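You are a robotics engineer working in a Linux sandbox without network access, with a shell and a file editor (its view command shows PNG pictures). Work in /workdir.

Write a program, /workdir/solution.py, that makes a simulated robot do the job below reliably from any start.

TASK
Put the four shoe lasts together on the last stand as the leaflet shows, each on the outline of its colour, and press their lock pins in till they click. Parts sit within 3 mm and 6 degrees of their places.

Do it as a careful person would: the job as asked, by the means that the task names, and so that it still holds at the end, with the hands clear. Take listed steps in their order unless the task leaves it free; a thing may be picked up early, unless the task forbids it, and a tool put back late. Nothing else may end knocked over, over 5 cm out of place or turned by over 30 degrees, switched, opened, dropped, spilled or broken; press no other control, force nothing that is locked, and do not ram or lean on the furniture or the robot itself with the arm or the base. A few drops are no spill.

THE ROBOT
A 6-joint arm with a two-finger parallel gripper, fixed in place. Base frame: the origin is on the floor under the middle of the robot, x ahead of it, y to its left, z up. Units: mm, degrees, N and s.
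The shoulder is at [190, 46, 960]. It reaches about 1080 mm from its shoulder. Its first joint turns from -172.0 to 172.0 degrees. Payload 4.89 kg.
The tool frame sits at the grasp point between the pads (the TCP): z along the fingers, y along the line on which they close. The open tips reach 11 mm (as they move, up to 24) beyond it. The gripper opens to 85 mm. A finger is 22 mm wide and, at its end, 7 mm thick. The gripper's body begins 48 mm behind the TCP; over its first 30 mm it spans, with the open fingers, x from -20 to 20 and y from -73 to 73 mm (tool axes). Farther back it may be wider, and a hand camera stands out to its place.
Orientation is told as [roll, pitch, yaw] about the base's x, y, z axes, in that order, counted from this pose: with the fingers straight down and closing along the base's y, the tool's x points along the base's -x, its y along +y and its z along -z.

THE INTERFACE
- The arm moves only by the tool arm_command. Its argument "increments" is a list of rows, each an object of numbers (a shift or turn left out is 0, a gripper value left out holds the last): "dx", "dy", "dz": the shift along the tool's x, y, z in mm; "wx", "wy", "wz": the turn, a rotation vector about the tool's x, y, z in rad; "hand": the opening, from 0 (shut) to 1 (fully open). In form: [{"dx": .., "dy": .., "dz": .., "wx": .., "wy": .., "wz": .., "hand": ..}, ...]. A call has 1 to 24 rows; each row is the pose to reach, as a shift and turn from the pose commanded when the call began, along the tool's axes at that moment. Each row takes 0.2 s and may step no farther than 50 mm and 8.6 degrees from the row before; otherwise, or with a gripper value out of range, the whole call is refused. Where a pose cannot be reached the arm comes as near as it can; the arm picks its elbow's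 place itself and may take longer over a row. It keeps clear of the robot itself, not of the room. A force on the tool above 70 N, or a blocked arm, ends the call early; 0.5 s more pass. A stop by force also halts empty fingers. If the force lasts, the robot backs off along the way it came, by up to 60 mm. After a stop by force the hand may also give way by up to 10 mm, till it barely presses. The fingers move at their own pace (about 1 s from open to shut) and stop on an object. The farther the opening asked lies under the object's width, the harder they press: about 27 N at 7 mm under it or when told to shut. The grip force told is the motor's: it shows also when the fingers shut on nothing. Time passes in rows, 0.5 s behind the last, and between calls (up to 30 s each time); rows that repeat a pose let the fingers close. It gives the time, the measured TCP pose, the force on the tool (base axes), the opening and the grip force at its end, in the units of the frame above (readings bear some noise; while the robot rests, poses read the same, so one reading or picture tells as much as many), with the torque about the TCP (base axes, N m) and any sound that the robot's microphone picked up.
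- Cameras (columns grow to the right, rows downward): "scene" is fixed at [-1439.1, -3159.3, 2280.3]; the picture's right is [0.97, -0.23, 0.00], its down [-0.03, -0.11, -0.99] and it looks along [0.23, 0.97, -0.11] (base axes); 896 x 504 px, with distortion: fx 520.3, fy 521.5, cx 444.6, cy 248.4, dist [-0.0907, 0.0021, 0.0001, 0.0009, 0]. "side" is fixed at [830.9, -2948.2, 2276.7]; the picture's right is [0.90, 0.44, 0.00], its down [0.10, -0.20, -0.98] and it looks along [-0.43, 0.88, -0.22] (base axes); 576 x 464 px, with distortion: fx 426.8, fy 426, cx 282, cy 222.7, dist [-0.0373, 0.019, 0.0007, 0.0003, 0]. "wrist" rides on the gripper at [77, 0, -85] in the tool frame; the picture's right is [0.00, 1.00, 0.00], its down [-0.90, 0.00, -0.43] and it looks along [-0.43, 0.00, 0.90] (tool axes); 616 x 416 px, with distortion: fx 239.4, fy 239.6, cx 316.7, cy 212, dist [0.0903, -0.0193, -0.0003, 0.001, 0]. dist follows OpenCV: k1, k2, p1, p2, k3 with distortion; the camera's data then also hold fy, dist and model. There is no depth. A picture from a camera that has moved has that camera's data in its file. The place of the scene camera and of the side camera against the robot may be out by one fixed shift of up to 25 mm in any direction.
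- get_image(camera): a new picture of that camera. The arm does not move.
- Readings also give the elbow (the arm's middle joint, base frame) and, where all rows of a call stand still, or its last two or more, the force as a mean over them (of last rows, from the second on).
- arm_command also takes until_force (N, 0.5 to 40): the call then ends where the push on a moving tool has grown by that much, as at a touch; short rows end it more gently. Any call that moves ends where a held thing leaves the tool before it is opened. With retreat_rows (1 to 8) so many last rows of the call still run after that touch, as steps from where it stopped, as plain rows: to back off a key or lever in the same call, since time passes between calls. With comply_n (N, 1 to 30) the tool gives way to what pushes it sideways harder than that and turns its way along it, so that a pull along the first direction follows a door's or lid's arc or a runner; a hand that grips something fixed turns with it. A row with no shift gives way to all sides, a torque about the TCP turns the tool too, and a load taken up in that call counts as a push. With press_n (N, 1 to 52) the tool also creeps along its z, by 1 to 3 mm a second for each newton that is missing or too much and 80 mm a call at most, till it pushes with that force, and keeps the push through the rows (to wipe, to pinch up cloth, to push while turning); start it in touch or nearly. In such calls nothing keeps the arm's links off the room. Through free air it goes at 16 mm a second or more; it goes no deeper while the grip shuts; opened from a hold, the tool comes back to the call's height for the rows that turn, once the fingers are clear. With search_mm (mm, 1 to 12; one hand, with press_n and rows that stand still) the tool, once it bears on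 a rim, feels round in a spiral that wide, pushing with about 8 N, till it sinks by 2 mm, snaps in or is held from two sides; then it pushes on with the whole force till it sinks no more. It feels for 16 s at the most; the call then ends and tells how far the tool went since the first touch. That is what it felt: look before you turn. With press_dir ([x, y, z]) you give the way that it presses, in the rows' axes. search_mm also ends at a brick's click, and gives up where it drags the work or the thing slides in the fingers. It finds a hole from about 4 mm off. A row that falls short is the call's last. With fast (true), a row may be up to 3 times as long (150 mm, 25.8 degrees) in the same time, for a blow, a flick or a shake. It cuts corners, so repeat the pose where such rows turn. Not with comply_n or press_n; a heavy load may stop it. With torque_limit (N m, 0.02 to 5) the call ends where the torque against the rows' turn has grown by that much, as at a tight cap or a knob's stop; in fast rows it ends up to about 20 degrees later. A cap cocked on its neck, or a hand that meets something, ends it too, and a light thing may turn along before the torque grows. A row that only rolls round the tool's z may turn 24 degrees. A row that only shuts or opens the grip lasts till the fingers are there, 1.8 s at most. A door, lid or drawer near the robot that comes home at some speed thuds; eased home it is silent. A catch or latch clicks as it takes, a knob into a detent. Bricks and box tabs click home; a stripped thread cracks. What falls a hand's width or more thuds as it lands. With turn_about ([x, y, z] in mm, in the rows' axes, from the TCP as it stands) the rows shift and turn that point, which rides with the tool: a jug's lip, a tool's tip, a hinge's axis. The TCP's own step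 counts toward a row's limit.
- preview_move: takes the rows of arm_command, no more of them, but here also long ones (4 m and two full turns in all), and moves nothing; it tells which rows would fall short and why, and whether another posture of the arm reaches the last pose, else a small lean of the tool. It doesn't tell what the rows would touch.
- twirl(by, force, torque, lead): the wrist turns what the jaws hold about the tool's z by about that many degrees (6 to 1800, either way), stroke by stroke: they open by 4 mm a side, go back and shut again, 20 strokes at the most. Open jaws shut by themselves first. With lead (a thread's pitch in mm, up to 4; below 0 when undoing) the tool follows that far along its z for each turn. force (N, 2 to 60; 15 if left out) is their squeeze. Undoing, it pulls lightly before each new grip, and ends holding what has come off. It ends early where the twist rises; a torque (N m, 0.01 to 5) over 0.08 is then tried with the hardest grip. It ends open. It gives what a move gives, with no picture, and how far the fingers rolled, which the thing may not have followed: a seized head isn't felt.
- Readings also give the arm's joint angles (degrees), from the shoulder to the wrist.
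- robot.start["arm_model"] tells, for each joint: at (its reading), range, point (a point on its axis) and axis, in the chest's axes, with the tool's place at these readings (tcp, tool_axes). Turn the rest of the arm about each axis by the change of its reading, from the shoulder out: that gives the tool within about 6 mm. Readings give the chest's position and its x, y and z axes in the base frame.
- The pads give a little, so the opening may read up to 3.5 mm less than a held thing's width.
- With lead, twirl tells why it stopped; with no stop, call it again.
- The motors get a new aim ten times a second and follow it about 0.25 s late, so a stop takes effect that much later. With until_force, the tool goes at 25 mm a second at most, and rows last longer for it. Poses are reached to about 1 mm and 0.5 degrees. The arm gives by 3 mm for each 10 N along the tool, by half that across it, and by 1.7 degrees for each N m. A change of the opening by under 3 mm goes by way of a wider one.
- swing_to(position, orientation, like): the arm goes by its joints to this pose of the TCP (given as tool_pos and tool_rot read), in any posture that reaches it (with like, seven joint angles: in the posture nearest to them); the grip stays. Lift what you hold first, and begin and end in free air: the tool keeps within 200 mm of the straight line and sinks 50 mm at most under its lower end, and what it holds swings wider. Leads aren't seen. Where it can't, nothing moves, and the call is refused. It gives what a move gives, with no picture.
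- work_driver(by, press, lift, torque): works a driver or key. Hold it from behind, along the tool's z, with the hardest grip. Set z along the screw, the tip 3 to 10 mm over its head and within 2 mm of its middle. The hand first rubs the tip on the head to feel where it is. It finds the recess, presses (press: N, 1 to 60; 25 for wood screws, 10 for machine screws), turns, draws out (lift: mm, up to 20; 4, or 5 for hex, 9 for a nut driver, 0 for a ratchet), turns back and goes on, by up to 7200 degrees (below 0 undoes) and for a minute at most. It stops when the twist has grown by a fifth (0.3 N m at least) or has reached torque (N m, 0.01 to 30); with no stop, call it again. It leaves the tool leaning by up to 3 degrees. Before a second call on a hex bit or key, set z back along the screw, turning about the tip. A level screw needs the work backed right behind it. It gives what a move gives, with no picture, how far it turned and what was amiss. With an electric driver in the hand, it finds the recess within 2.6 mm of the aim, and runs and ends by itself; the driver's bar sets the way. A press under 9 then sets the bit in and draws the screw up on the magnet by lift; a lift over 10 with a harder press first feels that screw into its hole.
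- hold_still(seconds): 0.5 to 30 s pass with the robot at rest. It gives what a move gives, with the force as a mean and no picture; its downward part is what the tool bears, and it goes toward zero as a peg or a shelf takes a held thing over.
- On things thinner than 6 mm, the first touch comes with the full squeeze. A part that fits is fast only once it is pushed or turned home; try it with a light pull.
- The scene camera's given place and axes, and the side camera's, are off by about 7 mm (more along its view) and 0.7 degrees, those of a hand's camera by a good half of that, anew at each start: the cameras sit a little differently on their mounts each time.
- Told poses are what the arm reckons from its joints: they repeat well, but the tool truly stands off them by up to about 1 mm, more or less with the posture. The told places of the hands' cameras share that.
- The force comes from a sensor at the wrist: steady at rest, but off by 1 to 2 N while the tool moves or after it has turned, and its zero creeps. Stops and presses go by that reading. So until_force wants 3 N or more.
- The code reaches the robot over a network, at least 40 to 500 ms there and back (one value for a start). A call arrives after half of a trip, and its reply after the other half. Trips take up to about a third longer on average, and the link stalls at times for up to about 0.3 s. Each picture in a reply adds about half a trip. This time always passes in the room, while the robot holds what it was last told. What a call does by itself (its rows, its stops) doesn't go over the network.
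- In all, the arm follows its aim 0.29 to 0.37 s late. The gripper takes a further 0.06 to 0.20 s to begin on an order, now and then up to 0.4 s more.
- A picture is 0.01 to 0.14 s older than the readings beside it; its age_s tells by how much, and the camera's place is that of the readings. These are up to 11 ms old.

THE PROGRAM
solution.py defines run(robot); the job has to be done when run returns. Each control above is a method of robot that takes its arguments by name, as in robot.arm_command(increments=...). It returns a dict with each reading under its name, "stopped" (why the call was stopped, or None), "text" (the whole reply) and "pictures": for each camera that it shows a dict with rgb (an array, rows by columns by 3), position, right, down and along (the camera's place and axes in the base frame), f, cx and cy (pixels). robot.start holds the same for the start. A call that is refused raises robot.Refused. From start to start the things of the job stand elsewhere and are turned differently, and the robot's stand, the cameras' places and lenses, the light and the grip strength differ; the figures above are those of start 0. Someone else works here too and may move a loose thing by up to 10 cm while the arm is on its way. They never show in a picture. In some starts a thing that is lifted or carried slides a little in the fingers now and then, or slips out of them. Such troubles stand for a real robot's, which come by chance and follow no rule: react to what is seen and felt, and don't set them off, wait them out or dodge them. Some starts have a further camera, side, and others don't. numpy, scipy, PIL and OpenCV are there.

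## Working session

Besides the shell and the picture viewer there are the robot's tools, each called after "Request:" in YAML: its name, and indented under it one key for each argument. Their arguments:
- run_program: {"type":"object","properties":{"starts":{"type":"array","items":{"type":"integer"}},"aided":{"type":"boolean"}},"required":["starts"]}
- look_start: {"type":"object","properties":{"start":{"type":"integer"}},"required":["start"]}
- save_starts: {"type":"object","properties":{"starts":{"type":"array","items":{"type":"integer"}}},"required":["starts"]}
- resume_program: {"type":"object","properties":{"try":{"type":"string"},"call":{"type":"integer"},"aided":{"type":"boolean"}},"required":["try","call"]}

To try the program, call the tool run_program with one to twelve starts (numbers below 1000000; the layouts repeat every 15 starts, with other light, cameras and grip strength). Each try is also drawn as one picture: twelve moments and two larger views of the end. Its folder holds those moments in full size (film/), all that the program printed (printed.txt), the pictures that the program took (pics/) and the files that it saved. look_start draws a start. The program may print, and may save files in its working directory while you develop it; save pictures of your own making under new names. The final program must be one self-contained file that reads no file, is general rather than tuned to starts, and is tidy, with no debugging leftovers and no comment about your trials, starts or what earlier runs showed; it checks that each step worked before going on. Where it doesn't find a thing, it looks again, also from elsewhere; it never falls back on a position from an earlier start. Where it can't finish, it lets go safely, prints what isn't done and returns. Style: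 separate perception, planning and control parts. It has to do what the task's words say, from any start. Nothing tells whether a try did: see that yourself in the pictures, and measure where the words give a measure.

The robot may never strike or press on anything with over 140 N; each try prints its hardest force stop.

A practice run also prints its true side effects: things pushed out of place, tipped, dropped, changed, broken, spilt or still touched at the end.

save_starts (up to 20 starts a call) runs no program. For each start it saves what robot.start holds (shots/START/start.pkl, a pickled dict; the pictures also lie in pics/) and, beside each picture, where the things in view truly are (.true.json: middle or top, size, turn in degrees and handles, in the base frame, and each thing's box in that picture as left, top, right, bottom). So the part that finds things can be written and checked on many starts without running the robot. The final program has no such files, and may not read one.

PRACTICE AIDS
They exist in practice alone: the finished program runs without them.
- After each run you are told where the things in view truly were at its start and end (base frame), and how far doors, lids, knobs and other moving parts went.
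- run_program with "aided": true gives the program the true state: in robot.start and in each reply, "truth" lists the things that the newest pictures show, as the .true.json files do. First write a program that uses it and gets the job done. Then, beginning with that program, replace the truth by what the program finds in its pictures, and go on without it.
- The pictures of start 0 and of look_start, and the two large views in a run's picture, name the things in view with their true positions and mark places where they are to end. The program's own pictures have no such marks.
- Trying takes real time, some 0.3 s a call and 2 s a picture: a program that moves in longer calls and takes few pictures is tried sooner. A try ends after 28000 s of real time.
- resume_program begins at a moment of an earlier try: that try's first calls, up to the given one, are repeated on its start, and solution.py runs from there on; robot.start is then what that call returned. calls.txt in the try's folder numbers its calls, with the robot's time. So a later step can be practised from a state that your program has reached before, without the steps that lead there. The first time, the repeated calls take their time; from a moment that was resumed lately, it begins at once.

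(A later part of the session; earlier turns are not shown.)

```bash
cd /workdir && ls && ls src dev && wc -l src/* && cat src/10_head.py src/20_models.py src/30_view.py
```

```text
build.sh
dev
m.png
m2.png
m_f.png
m_h.png
m_i.png
pics
runs
shots
solution.py
src
start0
dev:
a.txt
aid.py
b.txt
base.py
c1.py
c2.py
c3.py
cal.py
cal12.pkl
cal12b.pkl
cal12c.pkl
chaos.py
core.py
crop.py
data.py
e1.py
e2.py
e3.py
e4.py
e5.py
e6.py
e7.py
ed.py
f.txt
fc.txt
fg.txt
fh.txt
fl.txt
h.txt
hc.txt
hg.txt
hh.txt
hl.txt
i.txt
ic.txt
ig.txt
ih.txt
il.txt
layouts.pk
log.py
mont.py
pins.py
rec.py
s1.py
s2.py
sh.sh
shape_f.pkl
shape_h.pkl
shape_i.pkl
t1.py
t10.py
t11.py
t12.py
t13.py
t14.py
t15.py
t16.py
t17.py
t18.py
t19.py
t2.py
t20.py
t21.py
t22.py
t23.py
t24.py
t25.py
t26.py
t27.py
t28.py
t3.py
t4.py
t5.py
t6.py
t7.py
t8.py
t9.py
vis.py

src:
10_head.py
20_models.py
30_view.py
35_stand.py
38_bench.py
40_parts.py
42_search.py
45_pins.py
48_track.py
60_kin.py
62_room.py
64_grasps.py
70_arm.py
72_job.py
   151 src/10_head.py
   275 src/20_models.py
   165 src/30_view.py
   105 src/35_stand.py
    81 src/38_bench.py
    85 src/40_parts.py
   153 src/42_search.py
   169 src/45_pins.py
   138 src/48_track.py
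    75 src/60_kin.py
   139 src/62_room.py
   252 src/64_grasps.py
    87 src/70_arm.py
   473 src/72_job.py
  2348 total
"""Assembles four shoe lasts on their stand: heels, foreparts, instep blocks, lock pins.

Lengths are in mm, angles in degrees and poses are 4 x 4 matrices in the base frame, unless
a name or a comment says otherwise. The file has five parts: geometry, models, perception,
planning and control.
"""
import itertools
from collections import defaultdict
from contextlib import suppress
from dataclasses import dataclass
from functools import cached_property, lru_cache

import cv2
import numpy as np
from scipy import ndimage
from scipy.interpolate import CubicSpline
from scipy.optimize import least_squares
from scipy.spatial import ConvexHull
from scipy.spatial.transform import Rotation
from scipy.special import comb

# ======================================================================================
# Geometry
# ======================================================================================

UP = np.array([0.0, 0.0, 1.0])
FINGERS_DOWN = np.diag([-1.0, 1.0, -1.0])


def rotation(x=0.0, y=0.0, z=0.0):
    """The matrix of a rotation vector."""
    return cv2.Rodrigues(np.radians([x, y, z]))[0]


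def rotation_vector(matrix):
    return Rotation.from_matrix(matrix).as_rotvec(degrees=True)


def frame(position=(0.0, 0.0, 0.0), axes=np.eye(3)):
    pose = np.eye(4)
    pose[:3, :3], pose[:3, 3] = axes, position
    return pose


def inverse(pose):
    return frame(-pose[:3, :3].T @ pose[:3, 3], pose[:3, :3].T)


def apply(pose, points):
    return np.asarray(points) @ pose[:3, :3].T + pose[:3, 3]


def shifted(pose, shift):
    return frame(shift) @ pose


def nudged(pose, step, pivot):
    """The pose turned about the pivot by step[3:] and shifted by step[:3]."""
    turn = rotation(*step[3:])
    return frame(pivot + step[:3] - turn @ pivot, turn) @ pose


def step_between(old, new, pivot):
    """The step for which nudged(old, step, pivot) is new."""
    change = new @ inverse(old)
    return np.r_[apply(change, pivot) - pivot, rotation_vector(change[:3, :3])]


def length(vector):
    return np.linalg.norm(vector, axis=-1)


def unit(vector):
    return np.asarray(vector) / np.maximum(length(vector), 1e-9)[..., None]


def angle_between(a, b):
    return np.degrees(np.arccos(np.clip(unit(a) @ unit(b), -1, 1)))


def heading(vector):
    return np.degrees(np.arctan2(vector[1], vector[0]))


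def wrapped(angle):
    return (angle + 180) % 360 - 180


def least_turn(a, b):
    """The rotation vector that takes direction a to direction b by the shortest way."""
    axis = np.cross(a, b)
    if length(axis) < 1e-9:
        axis = np.cross(a, [1.0, 0.3, 0.1])
    return unit(axis) * angle_between(a, b)


def tilt_of(pose):
    return angle_between(pose[:3, 2], UP)


def levelled(pose):
    return frame(pose[:3, 3], rotation(z=heading(pose[:3, 0])))


def tool_axes(yaw, lean=0.0, towards=0.0):
    """Fingers down and turned by yaw, then with their tips leant towards a heading."""
    return rotation(*(rotation(z=towards) @ [0, -lean, 0])) @ rotation(z=yaw) @ FINGERS_DOWN


def box_corners(low, high):
    return np.array(list(itertools.product(*zip(low, high))), float)


def box_points(low, high, spacing):
    """A lattice that fills a box, its faces included."""
    ticks = [np.linspace(a, b, int(np.ceil((b - a) / spacing)) + 1) for a, b in zip(low, high)]
    return np.stack(np.meshgrid(*ticks, indexing="ij"), -1).reshape(-1, len(ticks))


def filled(corners, spacing):
    """The corners of a convex solid and points on the lines between them, about so far apart."""
    steps = int(length(np.ptp(corners, axis=0)) / spacing) + 2
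    points = np.linspace(corners[:, None], corners[None], steps).reshape(-1, 3)
    return np.vstack([corners, points[np.unique(np.round(points / spacing), axis=0, return_index=True)[1]]])


def centroid(corners):
    """The centre of a convex solid's volume."""
    apex = corners.mean(0)
    faces = corners[ConvexHull(corners, qhull_options="QJ").simplices] - apex
    return apex + np.average(faces.sum(1) / 4, axis=0, weights=np.abs(np.linalg.det(faces)))


def circle(radius, z, count=32):
    angle = np.linspace(0, 2 * np.pi, count, endpoint=False)
    return np.c_[radius * np.cos(angle), radius * np.sin(angle), np.full(count, float(z))]


def sphere_directions(count):
    """Unit vectors spread evenly over all directions."""
    z = np.linspace(1 - 1 / count, 1 / count - 1, count)
    angle = np.pi * (3 - np.sqrt(5)) * np.arange(count)
    return np.c_[np.sqrt(1 - z * z) * np.cos(angle), np.sqrt(1 - z * z) * np.sin(angle), z]


def within(points, box, margin=0.0):
    """Which points lie over a box's ground plan."""
    flat = np.asarray(points)[..., :2]
    return ((flat >= np.array(box[0][:2]) - margin) & (flat <= np.array(box[1][:2]) + margin)).all(-1)


# ======================================================================================
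# Models
# ======================================================================================
# A last part's frame lies under the middle of its joint face: x to the toe, z up. A pin's
# frame lies at its tip. The stand's frame lies on its top, amid the four joint faces.

COLOURS = ("green", "yellow", "blue", "orange")
KINDS = ("heel", "forepart", "instep")
STAGES = KINDS + ("pin",)
HUE = {"green": 165, "yellow": 53, "blue": 216, "orange": 25, "wood": 33}
HUE_SPREAD = {"green": 20, "yellow": 15, "blue": 16, "orange": 13, "wood": 12}
FLOOR_COLOUR = "green"
SCALE = {"green": 134 / 150, "yellow": 142 / 150, "blue": 1.0, "orange": 158 / 150}
PLACE_Y = {"green": -132.0, "yellow": -44.0, "blue": 44.0, "orange": 132.0}

STAND_BOX = ((-55, -184, -12), (124, 184, 0))
# The stand is bolted to the bench. Walls run behind the bench and along its green end;
# beyond the orange end of this stretch lies other work.
BENCH_BOX = ((-432, -622, -60), (270, 600, -12))
BLOCK_BOX = ((-20, -110, 0), (20, 110, 18))
LEAFLET = np.array([(x, y, z) for x, z in ((98, 0), (-44, 266), (-98, 0)) for y in (-211, 211)], float)
LEAFLET_PAGE = frame((96.5, 0, 2), rotation(y=62) @ rotation(z=90))
LEAFLET_PICTURES = [[(58, 101), (195, 101), (195, 34), (58, 34)],
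                    [(-92, 66), (-59, 102), (44, 65), (15, 33)],
                    [(-192, 204), (-172, 227), (-102, 202), (-120, 181)]]
OUTLINE = [
    (104.3, 1.7), (103.8, 8.5), (100.1, 15.7), (89.3, 22.2), (70.6, 25.9), (49.4, 26.5),
    (30.3, 24.9), (14.2, 22.5), (-0.8, 20.4), (-16.9, 18.0), (-31.7, 14.1), (-41.1, 8.3),
    (-44.3, 1.7), (-43.2, -5.1), (-36.8, -11.7), (-22.9, -16.7), (-5.5, -19.8), (11.9, -22.1),
    (30.3, -24.9), (51.8, -26.1), (71.3, -22.9), (85.9, -17.6), (96.6, -11.6), (102.2, -5.0)]

# Level sections of the 150 mm last: height, length, Bezier weights of the half width.
SECTIONS = {
    "heel": [
        (0, 38.56, 15.34, 14.43, 13.70, 16.28), (3, 41.72, 18.39, 17.28, 16.81, 20.00),
        (9, 44.22, 20.36, 19.07, 18.36, 22.70), (18, 44.97, 20.98, 19.73, 19.19, 23.68),
        (30, 42.59, 19.25, 18.98, 18.82, 23.62), (43, 40.59, 16.49, 17.46, 17.30, 22.95),
        (56, 38.50, 13.31, 14.89, 14.44, 20.42), (68, 37.42, 11.84, 14.10, 13.67, 19.39)],
    "forepart": [
        (0, 103.23, 14.78, 15.76, 24.57, 33.50, 25.04, 39.29),
        (2, 105.35, 17.59, 18.92, 27.50, 35.81, 27.12, 42.91),
        (6, 105.55, 19.82, 21.09, 29.02, 36.71, 28.30, 44.53),
        (11, 103.60, 20.64, 22.25, 29.01, 35.98, 28.35, 44.14),
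        (16, 93.97, 20.92, 22.46, 27.33, 33.71, 26.90, 41.52),
        (19.5, 84.39, 21.02, 23.03, 24.81, 31.38, 25.52, 38.20),
        (22, 76.05, 20.63, 22.46, 23.44, 29.55, 23.77, 35.73)],
    "instep": [
        (0, 74.68, 20.30, 24.41, 25.21, 32.42), (4, 63.72, 19.94, 22.16, 23.01, 28.68),
        (10, 49.44, 18.72, 19.76, 20.18, 24.67), (18, 34.91, 17.06, 17.31, 17.18, 20.73),
        (27, 24.30, 14.89, 14.63, 14.17, 17.26), (37, 17.54, 12.74, 12.28, 11.40, 14.28),
        (46, 15.21, 11.71, 11.89, 10.54, 13.23)]}
LEVELS = {"heel": (0, 1, 3, 6, 10, 15, 22, 30, 38, 46, 54, 61, 68),
          "forepart": (0, 1, 2.5, 5, 8, 11, 14, 16, 18, 20, 21, 22),
          "instep": (0, 2, 5, 9, 13, 18, 23, 28, 33, 38, 42, 46)}
TOE_SWING = CubicSpline([0, 45, 62, 80, 106], [0, 0.04, 0.6, 2.2, 4.05], bc_type="natural")
TONGUE_DEPTH, TONGUE_ROOT, TONGUE_TIP = 8.07, 4.06, 6.82
GROOVE_BOX = ((-8.5, -7, 0), (0, 7, 68))
PIN_HOLE = np.array([-16.7, 0.0, 68.0])
PIN_SHANK, PIN_LENGTH, PIN_RADIUS, SHANK_RADIUS = 21.0, 31.0, 12.5, 4.6
ENTRY = {"heel": 8.0, "forepart": 68.0, "instep": 46.0, "pin": PIN_SHANK}  # length of the guided way

FULL_GAP = 85.0
CAMERA_ON_TOOL = frame((76.8, 0.0, -84.6), rotation(z=90) @ rotation(x=-25.5))


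def lofted(lower, upper):
    """Close points on the wall between two rings."""
    rings = np.stack([lower, upper])
    rings = np.concatenate([np.linspace(a, b, int(length(b - a).max() / 1.5) + 1, endpoint=False, axis=1)
                            for a, b in zip(rings.swapaxes(0, 1), np.roll(rings, -1, 1).swapaxes(0, 1))], 1)
    return np.linspace(*rings, int(length(upper - lower).max() / 1.2) + 2).reshape(-1, 3)


class Shape:
    """A solid made of convex pieces, each a set of indices into the points."""

    def __init__(self, rings, extra=None):
        ends = np.cumsum([0] + [len(ring) for ring in rings])
        self.pieces = [np.arange(a, b) for a, b in zip(ends, ends[2:])]
        self.points = np.vstack(rings)
        if extra is not None:
            self.pieces.append(len(self.points) + np.arange(len(extra)))
            self.points = np.vstack([self.points, extra])
        volumes = [ConvexHull(self.points[piece], qhull_options="QJ").volume for piece in self.pieces]
        middles = [centroid(self.points[piece]) for piece in self.pieces]
        self.centre = np.average(middles, axis=0, weights=volumes)
        self.hull = self.points[ConvexHull(self.points).vertices]
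        self.skin = np.vstack([lofted(*pair) for pair in zip(rings, rings[1:])])
        if extra is not None:
            self.skin = np.vstack([self.skin, filled(extra, 2.0)])

    def settled(self, up):
        """The direction in the shape that points up once it has toppled to rest from this one."""
        for stride in (0.12, 0.03, 0.008):
            while True:
                options = np.vstack([up, unit(circle(stride, 1.0, 72)) @ rotation(*least_turn(UP, up)).T])
                heights = ((self.centre - self.hull) @ options.T).max(0)
                if heights.min() > heights[0] - 1e-3:
                    break
                up = options[heights.argmin()]
        return up

    @cached_property
    def fallen_ways(self):
        """The upward directions in which it can rest, other than standing."""
        ways = [UP]
        for start in sphere_directions(60):
            up = self.settled(start)
            if min(angle_between(up, way) for way in ways) > 15:
                ways.append(up)
        return ways[1:]


def last_part_shape(kind, scale):
    table = np.array(SECTIONS[kind], float)
    angle = np.linspace(-np.pi / 2, np.pi / 2, 41)
    along, degree = np.cos(angle), table.shape[1] - 3
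    bezier = np.array([comb(degree, k) * along ** k * (1 - along) ** (degree - k)
                       for k in range(degree + 1)])
    section_at = CubicSpline(table[:, 0], table[:, 1:], bc_type="natural")
    rings = []
    for z in LEVELS[kind]:
        section = section_at(z)
        x, y = section[0] * along, section[1:] @ bezier * np.sin(angle)
        x, y = (-x, y) if kind == "heel" else (x, y + TOE_SWING(x))
        rings.append(np.c_[scale * x, scale * y, np.full(len(x), float(z))])
    if kind == "heel":
        return Shape(rings)
    tongue = [(x, side * y, z) for z, bevel in ((0, 1), (1, 0), (LEVELS[kind][-1], 0))
              for x, y in ((0, TONGUE_ROOT - bevel), (bevel - TONGUE_DEPTH, TONGUE_TIP - 1.4 * bevel))
              for side in (-1, 1)]
    return Shape(rings, np.array(tongue, float))


def pin_shape():
    profile = [(SHANK_RADIUS - 1, 0), (SHANK_RADIUS, 1), (SHANK_RADIUS, PIN_SHANK - 0.1),
               (PIN_RADIUS, PIN_SHANK), (PIN_RADIUS, PIN_LENGTH - 1.2), (PIN_RADIUS - 1.2, PIN_LENGTH)]
    return Shape([circle(radius, z) for radius, z in profile])


SHAPES = {(kind, colour): last_part_shape(kind, SCALE[colour])
          for kind in KINDS for colour in COLOURS}
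SHAPES["pin", None] = pin_shape()


def outline_points(colour, count):
    """Evenly spread points of a painted outline, in the stand's frame."""
    curve = CubicSpline(np.linspace(0, 1, len(OUTLINE) + 1), OUTLINE + OUTLINE[:1], bc_type="periodic")
    fine = np.linspace(0, 1, 400)
    way = np.r_[0, np.cumsum(length(np.diff(curve(fine), axis=0)))]
    flat = curve(np.interp(np.linspace(0, way[-1], count, endpoint=False), way, fine))
    return np.c_[flat * SCALE[colour] + [0, PLACE_Y[colour]], np.zeros(count)]


OUTLINES = {colour: outline_points(colour, 120) for colour in COLOURS}


@dataclass(eq=False)
class Part:
    kind: str
    colour: object
    pose: np.ndarray
    placed: bool = False  # it is on the guided way into its place
    home: bool = False  # it has been felt or heard to reach the end of that way

    @property
    def name(self):
        return f"{self.colour or 'lock'} {self.kind}"

    @property
    def shape(self):
        return SHAPES[self.kind, self.colour]

    @property
    def centre(self):
        return apply(self.pose, self.shape.centre)

    @property
    def points(self):
        return apply(self.pose, self.shape.points)

    def at(self, pose):
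        return Part(self.kind, self.colour, pose, self.placed, self.home)

    def offset(self, pose):
        """How far, at most, any point of the part is from where this pose would have it."""
        points = UP * [[0], [PIN_LENGTH]] if self.kind == "pin" else self.shape.hull
        return length(apply(pose, points) - apply(self.pose, points)).max()


def finger_reach(gap):
    """How far the finger tips stand beyond the TCP at this opening."""
    return np.sqrt(57.5 ** 2 - (gap / 2 - 5.7) ** 2) - 33.1


def finger_solids(gap):
    """Corner points, in the tool frame, of the convex pads and links of both fingers."""
    tip, inner = finger_reach(gap), gap / 2
    driver = (rotation(z=46 * (1 - gap / FULL_GAP)) @ [31.5, -4.1, 0])[:2] + [30.6, -83.5]
    knuckle, outer, root, crank = (circle(6.5, 0, 8)[:, :2] + joint for joint in (
        (inner + 7.5, tip - 44.5), (inner + 25.5, tip - 51), (13.2, -77.5), driver))
    pad = np.array([(0, 0), (7, 0), (13, -20), (14, -38), (0, -38)]) + [inner, tip]
    plates = [(pad, 11), (np.vstack([knuckle, outer, [(inner + 13, tip - 27)]]), 9),
              (np.vstack([knuckle, root]), 19.5), (np.vstack([outer, crank]), 13.5)]
    return [np.array([(x, side * y, z) for y, z in plate for x in (-half, half)])
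            for plate, half in plates for side in (-1, 1)]


PALM = box_corners((-31, -22, -80), (31, 22, -61))
BODY_BOXES = [((-20, -40, -78), (20, 40, -48)), ((-40, -48, -190), (40, 48, -72)),
              ((-66, -26, -150), (-38, 26, -88)), ((38, -20, -135), (100, 20, -76))]


class Scene:
    """What is known of the bench: the stand, the leaflet, the pin block and the parts."""

    def __init__(self, stand):
        self.stand, self.leaflet, self.block, self.parts = stand, None, None, []

    def local(self, points):
        return apply(inverse(self.stand), points)

    def ground(self, point):
        """The height of the bench, the stand or the pin block under a point."""
        local = self.local(point)
        height = STAND_BOX[1][2] if within(local, STAND_BOX) else BENCH_BOX[1][2]
        if self.block is not None and within(apply(inverse(self.block), point), BLOCK_BOX):
            height += BLOCK_BOX[1][2]
        return apply(self.stand, (*local[:2], height))[2]

    def floors(self, point, radius):
        """The heights of the ground round a point, from the lowest up."""
        return sorted({self.ground(spot) for spot in point + np.vstack([UP, circle(radius, 0, 12)])})

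    def place(self, kind, colour):
        """The pose in which a part of this colour's last belongs."""
        offset = {"instep": UP * LEVELS["forepart"][-1], "pin": PIN_HOLE - UP * PIN_SHANK}
        return self.stand @ frame(offset.get(kind, 0) + np.array([0, PLACE_Y[colour], 0]))

    def nearest_colour(self, part):
        """The last to which a part belongs or, for a pin, to which it is nearest."""
        return part.colour or min(COLOURS, key=lambda colour: abs(self.local(part.centre)[1] - PLACE_Y[colour]))

    def nearest_place(self, part):
        return self.place(part.kind, self.nearest_colour(part))

    def part(self, kind, colour):
        return next((part for part in self.parts if (part.kind, part.colour) == (kind, colour)), None)

    def occupant(self, kind, colour):
        """The part that has been fitted in this place, or None."""
        return next((part for part in self.parts
                     if part.placed and part.kind == kind and self.nearest_colour(part) == colour), None)

    def awaits(self, kind, colour):
        """Whether a place is empty and all that has to go before it in its last is there."""
        before = STAGES[:STAGES.index(kind)]
        return self.occupant(kind, colour) is None and all(self.occupant(other, colour) for other in before)

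    def is_covered(self, part):
        """Whether a part that goes after this one has been fitted in its last."""
        return any(self.occupant(later, part.colour) for later in STAGES[STAGES.index(part.kind) + 1:])

    @property
    def complete(self):
        return len(self.parts) == len(STAGES) * len(COLOURS)

    @property
    def pins(self):
        return [part for part in self.parts if part.kind == "pin"]

    def others(self, *parts):
        return [part for part in self.parts if part not in parts]


# ======================================================================================
# Perception: pictures
# ======================================================================================

def sample(image, pixels):
    """Interpolated values of an image at an array of rows of pixels."""
    pixels = pixels.astype(np.float32)
    return cv2.remap(image, pixels[..., 0], pixels[..., 1], cv2.INTER_LINEAR,
                     borderMode=cv2.BORDER_REPLICATE)


def fill_hull(mask, pixels, value=1):
    hull = cv2.convexHull(np.round(np.clip(pixels, -1e4, 1e4) * 16).astype(np.int32))
    cv2.fillConvexPoly(mask, hull, value, shift=4)


def grown(mask, pixels):
    disc = cv2.getStructuringElement(cv2.MORPH_ELLIPSE, (2 * pixels + 1, 2 * pixels + 1))
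    return cv2.dilate(mask.astype(np.uint8), disc) > 0


class View:
    """A picture of the wrist camera, with its lens, its true pose and its colours."""

    def __init__(self, picture, gap, mount_error):
        left, _, right = np.linalg.svd(np.c_[picture["right"], picture["down"], picture["along"]])
        self.told_pose = frame(picture["position"], left @ right)
        self.focus = np.array([picture["f"], picture.get("fy", picture["f"])])
        self.middle = np.array([picture["cx"], picture["cy"]])
        self.distortion = np.array(picture.get("dist", np.zeros(5)), float)
        self.tool = self.told_pose @ inverse(CAMERA_ON_TOOL)
        self.gap, self.rgb = gap, np.asarray(picture["rgb"])
        self.size = np.array(self.rgb.shape[1::-1])
        self._evidence = {}
        self._split_colours()
        self.set_mount_error(mount_error)

    def _split_colours(self):
        """Brightness and a two-channel chroma, with the camera's colour cast taken out."""
        rgb = self.rgb.astype(np.float32)
        some = rgb[::4, ::4].reshape(-1, 3)
        greys = some[(some.max(1) > 70) & (some.max(1) < 248) & (np.ptp(some, axis=1) < 0.4 * some.max(1))]
        if len(greys) > 200:
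            rgb /= np.median(greys / greys.mean(1, keepdims=True), axis=0)
        self.grey = rgb.mean(2)
        self.chroma = rgb @ np.array([[1, 0], [-0.5, 0.866], [-0.5, -0.866]], np.float32)

    def set_mount_error(self, mount_error):
        self.pose = self.told_pose @ mount_error
        self.eye = self.pose[:3, 3]
        solids = finger_solids(self.gap) + [PALM]
        self.hand = np.any([self.cover(apply(self.tool, solid)) for solid in solids], axis=0)

    def depth(self, points):
        return (points - self.eye) @ self.pose[:3, 2]

    def project(self, points):
        local = (points - self.eye) @ self.pose[:3, :3]
        depth = np.maximum(local[..., 2], 1.0)
        x, y = local[..., 0] / depth, local[..., 1] / depth
        k1, k2, p1, p2, k3 = self.distortion
        r2 = np.minimum(x * x + y * y, 3.0)
        gain = 1 + r2 * (k1 + r2 * (k2 + r2 * k3)) + 2 * np.clip(p1 * y + p2 * x, -0.1, 0.1)
        return np.stack([x * gain + p2 * r2, y * gain + p1 * r2], -1) * self.focus + self.middle

    def rays(self, pixels):
        bent = (np.reshape(pixels, (-1, 1, 2)) - self.middle) / self.focus
        flat = cv2.undistortPoints(bent, np.eye(3), self.distortion)[:, 0]
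        return np.c_[flat, np.ones(len(flat))] @ self.pose[:3, :3].T

    def on_level(self, pixels, z):
        """Where the pixels' rays meet a level plane; rays that miss it end far away."""
        rays = self.rays(pixels)
        return self.eye + rays * ((z - self.eye[2]) / np.minimum(rays[:, 2:], -1e-3))

    def shows(self, pixels, hidden=None, border=2):
        """Which pixels lie in the picture, and neither behind the hand nor in a mask."""
        inside = ((pixels >= border) & (pixels <= self.size - 1 - border)).all(-1)
        at = np.round(np.clip(pixels, 0, self.size - 1)).astype(int)
        blocked = self.hand if hidden is None else self.hand | hidden
        return inside & ~blocked[at[..., 1], at[..., 0]]

    def sees(self, points, hidden=None, border=2):
        return self.shows(self.project(points), hidden, border) & (self.depth(points) > 30)

    def tint(self, colour, pixels=None):
        """The chroma along a colour's hue and across it, everywhere or at some pixels."""
        chroma = self.chroma if pixels is None else sample(self.chroma, pixels)
        turned = chroma @ rotation(z=HUE[colour])[:2, :2].astype(np.float32)
        return turned[..., 0], turned[..., 1]

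    def colour_mask(self, colour):
        along, across = (cv2.blur(channel, (3, 3)) for channel in self.tint(colour))
        strong = (0.13 * self.grey < along) & (along < 0.68 * self.grey) if colour == "wood" \
            else along > 10 + 0.22 * self.grey
        return strong & (np.abs(across) < np.tan(np.radians(HUE_SPREAD[colour])) * along)

    def evidence(self, colour):
        """The pixels that plainly have a colour, and those that plainly lack it."""
        if colour not in self._evidence:
            along, across = (cv2.blur(channel, (3, 3)) for channel in self.tint(colour))
            unlike = (along < 0.1 * self.grey) | (np.abs(across) > 0.7 * along + 4)
            self._evidence[colour] = self.colour_mask(colour), unlike & (self.grey > 45)
        return self._evidence[colour]

    @cached_property
    def edge_field(self):
        """Each pixel's edge as a vector of at most 1 that points along twice its normal's angle."""
        shade = np.log(cv2.GaussianBlur(self.grey, (0, 0), 0.7) + 25)
        dx, dy = (cv2.Scharr(shade, cv2.CV_32F, *order) / 32 for order in ((1, 0), (0, 1)))
        power = dx * dx + dy * dy
        floor = 0.02 ** 2 + 0.5 * cv2.GaussianBlur(power, (0, 0), 2.0)
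        return np.dstack([dx * dx - dy * dy, 2 * dx * dy]) / (power + floor)[..., None]

    def cover(self, corners):
        """The pixels that the convex hull of some points covers."""
        mask = np.zeros(self.grey.shape, np.uint8)
        points = np.linspace(corners[:, None], corners[None], 2 + 100 // len(corners)).reshape(-1, 3)
        points = points[self.depth(points) > 15]
        if len(points) > 2:
            fill_hull(mask, self.project(points))
        return mask > 0

    def silhouette(self, *parts):
        mask = np.zeros(self.grey.shape, np.uint8)
        for part in parts:
            points = part.points
            if self.depth(points).min() > 10:
                pixels = self.project(points)
                for piece in part.shape.pieces:
                    fill_hull(mask, pixels[piece])
        return mask > 0

    def edge_rows(self, points, normals, pivot):
        """How far edge points move along their normals, in pixels, for each unit of a step."""
        moved = self.project(points + 0.01 * np.eye(3)[:, None]) - self.project(points)
        by_shift = (moved * normals).sum(-1).T / 0.01
        return np.c_[by_shift, np.radians(np.cross(points - pivot, by_shift))]


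def profile_pixels(pixels, normals, offsets):
    return pixels[:, None] + normals[:, None] * offsets[:, None]


def peak_offsets(values, offsets, margin, half_width, floor, allowed=True):
    """Index and refined offset of each row's highest value, away from the row's ends."""
    index = (values * allowed)[:, margin:-margin].argmax(1) + margin
    around = index[:, None] + np.arange(-half_width, half_width + 1)
    near = np.take_along_axis(values, around, 1)
    weight = np.maximum(near - floor * near[:, half_width, None], 0) + 1e-9
    return index, (weight * offsets[around]).sum(1) / weight.sum(1)


def stiffness_of(freedom, axes):
    """The weight matrix of a pose that may shift and turn by so much along and about these axes."""
    both = np.kron(np.eye(2), axes)
    return both @ np.diag(0.3 / np.asarray(freedom, float) ** 2) @ both.T


def normal_equations(rows, misses, tolerance):
    """Least-squares terms in which misses far beyond the tolerance count little."""
    weighted = rows / (1 + (misses / tolerance) ** 2)[:, None]
    return weighted.T @ rows, weighted.T @ misses
```

```bash
cd /workdir && cat src/48_track.py dev/t28.py dev/log.py dev/rec.py dev/ed.py build.sh
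```

```text
# ======================================================================================
# Perception: keeping track of known parts
# ======================================================================================

SQUEEZED = np.array([4, 4, 0.3, 0.5, 0.5, 6])
HELD_FAST = np.array([0.05, 0.1, 0.03, 0.05, 0.05, 0.1])  # in the tool's axes
SLIDING = np.array([6, 0.5, 6, 0.5, 8, 1.0])  # in the tool's axes
IN_ITS_HOLE = np.array([1, 1, 2, 0.3, 0.3, 1])


def out_of_sight(view, part, scene, others):
    """Pixels that say nothing of a part: other parts, the leaflet beside it, paint or floor of its colour."""
    hidden = screening(view, part, others) | view.hand
    if within(apply(inverse(scene.leaflet), part.centre), ((-200, -330), (130, 330))):
        hidden |= view.cover(apply(scene.leaflet, LEAFLET))
    if part.colour is not None:
        behind = paint(view, scene, part.colour) | (beyond_bench(view, scene) & (part.colour == FLOOR_COLOUR))
        hidden |= behind & grown(~view.silhouette(part), 2)
    return hidden


def paint(view, scene, colour):
    """The pixels of a painted outline."""
    mask = np.zeros(view.grey.shape, np.uint8)
    points = apply(scene.stand, OUTLINES[colour])
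    if view.depth(points).min() > 30:
        width = int(2.5 * view.focus[0] / view.depth(points).mean() + 2.5)
        cv2.polylines(mask, [np.round(view.project(points) * 16).astype(np.int32)], True, 1, width, shift=4)
    return mask > 0


def refit(views, part, scene, others, freedom, axes=np.eye(3)):
    """Any part moved onto its edges in the views, and a score near 1 where it fits them well."""
    hidden = [out_of_sight(view, part, scene, others) for view in views]
    if part.kind != "pin":
        return fit_part(views, hidden, part, freedom, axes=axes)
    span = np.minimum(2 * np.asarray(freedom[:3]), 5)
    shifts = box_points(-span, span, 0.7) @ axes.T
    nearer = part.at(shifted(part.pose, shifts[pin_scores(views, hidden, part, shifts).argmax()]))
    return fit_pin(views, hidden, nearer, freedom, axes=axes)


def misfit(view, part, hidden):
    """The pixels inside a part that lack its colour, and those outside that have it."""
    has, lacks = view.evidence(part.colour)
    shape = view.silhouette(part)
    if part.kind == "heel":
        lacks = lacks & ~view.cover(apply(part.pose, box_corners(*GROOVE_BOX)))
    return lacks & ~grown(~shape | hidden, 2), has & ~grown(shape | hidden, 2)


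def in_hand(view, part, scene, others):
    """A held part as it is, if the view agrees; else as it has slid a little; else None."""
    axes, hidden = view.tool[:3, :3], out_of_sight(view, part, scene, others)
    steady = refit([view], part, scene, others, HELD_FAST, axes)
    if steady[1] > 0.88:
        return part
    near = grown(view.silhouette(part), 8)

    def flaws(fit):
        seen, score = fit
        lacking, surplus = misfit(view, seen, hidden)
        return (lacking.sum() + (surplus & near).sum()) / 25 + part.offset(seen.pose) / 4 - 10 * score

    pads = apply(view.tool, (0, 0, finger_reach(view.gap) - 5))
    guesses = [part.at(nudged(part.pose, np.r_[-sunk * UP, turn * axes[:, 1]], pads))
               for sunk in (0, 6) for turn in (0, -7, 7, -15, 15)]
    slid = min((refit([view], guess, scene, others, SLIDING, axes) for guess in guesses), key=flaws)
    seen, score = slid if flaws(slid) < flaws(steady) - 1 else (part, steady[1])
    global DEBUG; DEBUG = steady[1], slid[1], flaws(steady), flaws(slid)
    return seen if score > 0.55 and part.offset(seen.pose) < 16 else None


def surplus_share(view, part, scene):
    """How much stray colour lies round the uppermost coloured part of a last, against its own area."""
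    kin = [scene.part(kind, part.colour) for kind in KINDS]
    if None in kin or [other for other in kin if other.placed][-1:] != [part]:
        return 0.0
    shape = view.silhouette(part)
    stray = stray_colour(view, scene, part.colour)[0] & ~paint(view, scene, part.colour)
    return (~grown(~stray, 1) & grown(shape, 15)).sum() / shape.sum()


def is_gone(views, part, scene):
    """Whether the views that should show a part plainly show that it isn't there."""
    votes, others = [], scene.others(part)
    for view in views:
        if length(part.centre - view.eye) < (260 if part.kind == "pin" else 420) and view.sees(part.centre):
            hidden = out_of_sight(view, part, scene, [other for other in others if other.colour != part.colour])
            shown = view.sees(part.points, hidden).mean()
            if part.kind == "pin" and shown > 0.95 and steepness(view, part.centre) > 0.3:
                votes.append(refit([view], part, scene, others, ON_ITS_BASE)[1] < 0.25)
            elif part.kind != "pin" and shown > 0.5:
                lacking = misfit(view, part, hidden)[0].sum() / (view.silhouette(part) & ~hidden).sum()
                votes.append(lacking + 2 * surplus_share(view, part, scene) > (0.04 if part.placed else 0.2))
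    return sum(votes) > len(votes) / 2


def find_in_place(views, scene, kind, colour):
    """A part that has slid into its place by itself, where the views show one there; else None."""
    place = scene.place(kind, colour)
    part = Part(kind, None if kind == "pin" else colour, place)
    views = best_views(views, part.centre, 4)
    if len(views) < 2:
        return None
    if kind == "pin":
        pin, score = refit(views, part, scene, scene.pins, IN_ITS_HOLE)
        return pin if score > 0.45 and len(scene.pins) < len(COLOURS) else None
    telling = [~(view.hand | paint(view, scene, colour) | screening(view, part, scene.parts)) for view in views]

    def support(guess):
        shown = [mask & ~grown(~view.silhouette(guess), 1) for view, mask in zip(views, telling)]
        has, lacks = np.sum([np.count_nonzero(view.evidence(colour) & mask, axis=(1, 2))
                             for view, mask in zip(views, shown)], axis=0)
        return has - 15 * lacks

    best = max((part.at(shifted(place, height * UP)) for height in np.arange(0, ENTRY[kind] - 4, 3)), key=support)
    return best if support(best) > 60 else None


def find_missing_parts(views, scene):
    """Adds to the scene all parts that it lacks and that the views show; returns doubtful spots."""
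    known = list(scene.parts)
    doubtful = [spot for colour in COLOURS for spot in find_coloured_parts(views, scene, colour)]
    doubtful += find_pins(views, scene)
    for kind, colour in itertools.product(STAGES, COLOURS):
        if scene.awaits(kind, colour):
            part = scene.part(kind, colour) or find_in_place(views, scene, kind, colour)
            if part is not None and part not in known:
                place = scene.place(kind, colour)
                height = part.pose[2, 3] - place[2, 3]
                if height < ENTRY[kind] - 4 and part.offset(shifted(place, height * UP)) < 5:
                    part.pose = shifted(place, max(height, 0) * UP)
                    part.placed, part.home = True, scene.is_covered(part)
                scene.parts = scene.others(part) + [part]
    return doubtful


from rec import *
import core
lo=[]
for run in sys.argv[1:]:
    R=recs(run); H=None
    for i,r in enumerate(R):
        if r['who'].startswith('grip'):
            v,sc=get(run,i); p=held(v,sc); H=None
            if p.kind!='pin': H=inverse(v.tool)@refit([v],p,sc,sc.others(p),SQUEEZED)[0].pose; key=p.kind,p.colour
        elif r['who'].startswith('check_hold') and H is not None:
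            v,sc=get(run,i); p=sc.part(*key); p.pose=v.tool@H; core.DEBUG=None; s=in_hand(v,p,sc,sc.others(p)); q=s or p
            ts=[t for t in v.truth if p.kind in t['name'] and p.colour in t['name']]
            mid=(p.shape.points.min(0)+p.shape.points.max(0))/2
            e=ts[0]['centre']-apply(q.pose,mid) if ts else np.zeros(3)
            if s is not p or np.abs(e).max()>1.7: print(run[-3:],i,pname(p),r['who'][11:16],'NONE' if s is None else step_between(p.pose,q.pose,p.centre),'err',e,'tilt %s/%.0f'%(ts and ts[0]['tilt'],tilt_of(q.pose)),core.DEBUG and '%.2f %.2f %.1f %.1f'%core.DEBUG)
            elif core.DEBUG: lo.append(round(float(core.DEBUG[0]),2))
            H=inverse(v.tool)@q.pose
print(sorted(lo))


# ---------------- development harness ----------------
import pickle, time, traceback, sys, builtins
np.set_printoptions(precision=1, suppress=True, linewidth=200)
LOG = open('log.txt', 'w'); REC = []; JOB = []; EVENTS = []
def log(*a): builtins.print(*a, file=LOG, flush=True)
def print(*a): EVENTS.append('%d:' % len(REC) + ' '.join(map(str, a)).replace('Trying again: ', '').replace('the ', '')); log('!!', *a)
def pname(p): return (p.colour or '_')[0] + p.kind[0]
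def _scene(): return JOB[0].lookout.scene if JOB else None
def caller(k=2): return '<'.join(f.name for f in traceback.extract_stack()[-k - 1::-1][:5] if f.name not in ('w', 'follow', 'move', 'work', 'run', '_follow', '_look'))
def _wrap(owner, name, after):
    old = getattr(owner, name) if owner else globals()[name]
    def w(*a, **k):
        t = time.process_time(); r = old(*a, **k); after(r, time.process_time() - t, *a, **k); return r
    setattr(owner, name, w) if owner else globals().__setitem__(name, w)
_wrap(Job, '__init__', lambda r, t, self, robot: JOB.append(self))
_wrap(Arm, '_read', lambda r, t, self, reply: setattr(self, 'reply', reply))
def _f(r, t, self, poses, gap=None, **o):
    sc = _scene(); q = self.reply; self.ncall = getattr(self, 'ncall', 0) + 1
    log('   ', caller(), 't%.0f' % q['t'], sc.local(self.pose[:3, 3]) if sc else '', 'short', step_between(poses[-1], self.pose, self.pose[:3, 3]), 'F', np.array(q['contact_force']), 'gap', self.gap, q['grasp_force'], (q['stopped'] or '')[11:48], q.get('heard') or '', 'OUTOFREACH' * ('out of reach' in q['text']))
_wrap(Arm, 'follow', _f)
class _Rb:
    def __init__(s, r): s.get_image = lambda **k: r
_oldlook = Arm.look
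def _look(self):
    r = self.robot.get_image(camera="wrist"); pic = r["pictures"]["wrist"]; sc = _scene()
    REC.append(dict(pic={k: v for k, v in pic.items() if k != 'rgb'}, png=cv2.imencode('.png', np.asarray(pic['rgb']))[1], pose=self.pose, gap=self.gap, mount=self.mount_error, truth=r.get('truth', []), who=caller(1), t=self.reply['t'],
                    scene=sc and dict(stand=sc.stand, leaflet=sc.leaflet, block=sc.block, parts=[(p.kind, p.colour, p.pose, p.placed) for p in sc.parts])))
    log('  LOOK', len(REC) - 1, caller(1))
    rb, self.robot = self.robot, _Rb(r); v = _oldlook(self); self.robot = rb; return v
Arm.look = _look
def _truth(p):
    mid = apply(p.pose, (p.shape.points.min(0) + p.shape.points.max(0)) / 2)
    ts = [t for t in REC[-1]['truth'] if p.kind in t['name'] and (p.colour or 'lock') in t['name']]
    if not ts: return ''
    t = min(ts, key=lambda t: length(t['centre'] - mid))
    return 'TRUE-me %s yaw %.0f tilt %s/%.0f' % (t['centre'] - mid, wrapped(t['yaw'] - heading(p.pose[:3, 0])) * (p.kind != 'pin'), t['tilt'], tilt_of(p.pose))
def _r(r, t, views, part, *a, **k):
    c = caller()
    if not c.startswith(('is_gone', '<listcomp', '<genexpr')) and not (c.startswith('in_hand') and a[2] is SLIDING): log('  refit', c, pname(part), 'score %.2f' % r[1], step_between(part.pose, r[0].pose, part.centre), _truth(r[0]))
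_wrap(None, 'refit', _r)
_wrap(None, 'in_hand', lambda r, t, view, part, *a, **k: (r is None or part.offset(r.pose) > 1.5) and print('slid', pname(part), r and step_between(part.pose, r.pose, part.centre), _truth(r or part)))
_wrap(Handler, '__init__', lambda r, t, self, lo, m, sh: log('MOVE', m.action, pname(m.part), _scene().local(m.part.centre), 'tilt %.0f cost %.1f lean %.0f width %.1f gap %.0f' % (tilt_of(m.part.pose), m.cost, m.grasp.lean, m.grasp.width, m.gap), 'axis', m.grasp.pose[:3, 1], 'tip', apply(m.grasp.pose, (0, 0, finger_reach(m.grasp.width)))))
_wrap(Lookout, 'update', lambda r, t, self, *a, **k: log('UPDATE %.1fs' % t, len(self.scene.parts), ' '.join('%s%s' % (pname(p), '*' if p.placed else '/%d' % tilt_of(p.pose) if tilt_of(p.pose) > 2 else '') for p in self.scene.parts), [self.scene.local(l) for l in self.leads]))
_wrap(Lookout, 'lose', lambda r, t, self, p: print('lose', pname(p), _truth(p)))
_wrap(Job, 'press', lambda r, t, self, p, f: log('PRESS', pname(p), f, '%.1f' % r))
_wrap(Arm, 'feel_in', lambda r, t, self: print('feel'))
_run = run
def run(robot):
    try: _run(robot)
    except Exception: print('CRASH', traceback.format_exc()[-600:])
    pickle.dump(REC, open('rec.pk', 'wb'))
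    sc = _scene()
    builtins.print('placed', sc and sum(p.placed for p in sc.parts), 'clicks', JOB[0].arm.clicks, 'looks', len(REC), 't', JOB[0].arm.reply['t'], 'cpu %.0f' % time.process_time(), '|', '|'.join(e[:26] for e in EVENTS)[-400:])
from core import *
import pickle,glob,time,sys
from vis import grid
np.set_printoptions(precision=1, suppress=True, linewidth=200)
def pname(p): return (p.colour or '_')[0] + p.kind[0]
_C={}
def recs(run):
    if run not in _C: _C[run]=pickle.load(open(sorted(glob.glob(f'/workdir/runs/*{run}/rec.pk' if '_' in str(run) else f'/workdir/runs/*_start{run}/rec.pk'))[-1],'rb'))
    return _C[run]
def get(run,i):
    r=recs(run)[i]; v=View(dict(r['pic'],rgb=cv2.imdecode(r['png'],1)),r['gap'],recs(run)[-1]['mount']); v.truth=r['truth']; v.who=r['who']; v.i=i
    s=r['scene'] or recs(run)[-1]['scene']; sc=Scene(s['stand']); sc.leaflet,sc.block=s['leaflet'],s['block']; sc.parts=[Part(*p) for p in s['parts']]
    return v,sc
def true_part(v,p):
    ts=[t for t in v.truth if p.kind in t['name'] and (p.colour or 'lock') in t['name']]
    if not ts: return None
    t=min(ts,key=lambda t:length(t['centre']-p.centre)); pts=p.shape.points; R=rotation(z=t['yaw'])
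    q=p.at(frame(np.array(t['centre'])-R@((pts.min(0)+pts.max(0))/2),R)); q.tilt=t['tilt']; return q
def draw(v,p,hid=None,size=300,R=70,text='',more=()):
    px=v.project(p.centre); r=R*240/v.depth(p.centre); g=np.linspace(-r,r,size); k=(size-1)/(2*r)
    im=cv2.remap(v.rgb,(px[0]+g[None]+0*g[:,None]).astype('f4'),(px[1]+g[:,None]+0*g[None]).astype('f4'),cv2.INTER_CUBIC)
    for p in (p,*more):
        if p.kind=='pin': _,q,nn=pin_outline(v,p); m=np.zeros(len(q)); good=m<1; sh=v.shows(q,hid); white=(255,0,0)
        else:
            P,q,nn=contour(v,p); white=(255,255,255)
            if not len(q): continue
            m,good=colour_edges(v,p.colour,q,nn,2.5)[:2]; sh=v.shows(q+3*nn,hid)&v.shows(q-2*nn,hid)
        for a,mm,gg,s in zip(q,m,good,sh):
            cv2.circle(im,tuple(((a-px+r)*k).round().astype(int).tolist()),1 if p.kind!='pin' else 0,(0,0,0) if not s else (255,0,255) if not gg else white if abs(mm)<.8 else (255,0,0) if mm>0 else (0,0,255),-1)
    cv2.putText(im,'%d %s'%(v.i,text),(3,14),0,0.5,(255,0,0)); return im
def held(v,sc): return min(sc.parts,key=lambda p:length(p.centre-apply(v.tool,(0,0,12)))+30*p.placed)
if __name__=='__main__':
    mode,run=sys.argv[1:3]; ims=[]
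    for i in map(int,sys.argv[3:]):
        v,sc=get(run,i)
        if mode=='held': p=held(v,sc); ims.append(draw(v,p,screening(v,p,sc.others(p)),R=70 if p.kind!='pin' else 35))
        else:
            im=cv2.resize(v.rgb,None,fx=.75,fy=.75,interpolation=cv2.INTER_AREA); cv2.putText(im,'%d %s'%(i,v.who[:22]),(3,14),0,0.5,(255,0,0)); ims.append(im)
    grid(ims,min(len(ims),6 if mode=='held' else 4))
def edit(p,*pairs):
    p='/workdir/'+p; s=open(p).read()
    for a,b in pairs:
        assert s.count(a)==1,(p,a,s.count(a)); s=s.replace(a,b)
    open(p,'w').write(s)
def between(p,a,b,new):
    p='/workdir/'+p; s=open(p).read(); i=s.index(a); j=len(s) if b is None else s.index(b,i)
    open(p,'w').write(s[:i]+new+s[j:])
#!/bin/bash
# build.sh [extra dev files appended after the core]
cd /workdir; cat src/*.py > dev/core.py; cat dev/core.py "$@" > solution.py; python -c "import ast;ast.parse(open('solution.py').read())"
```

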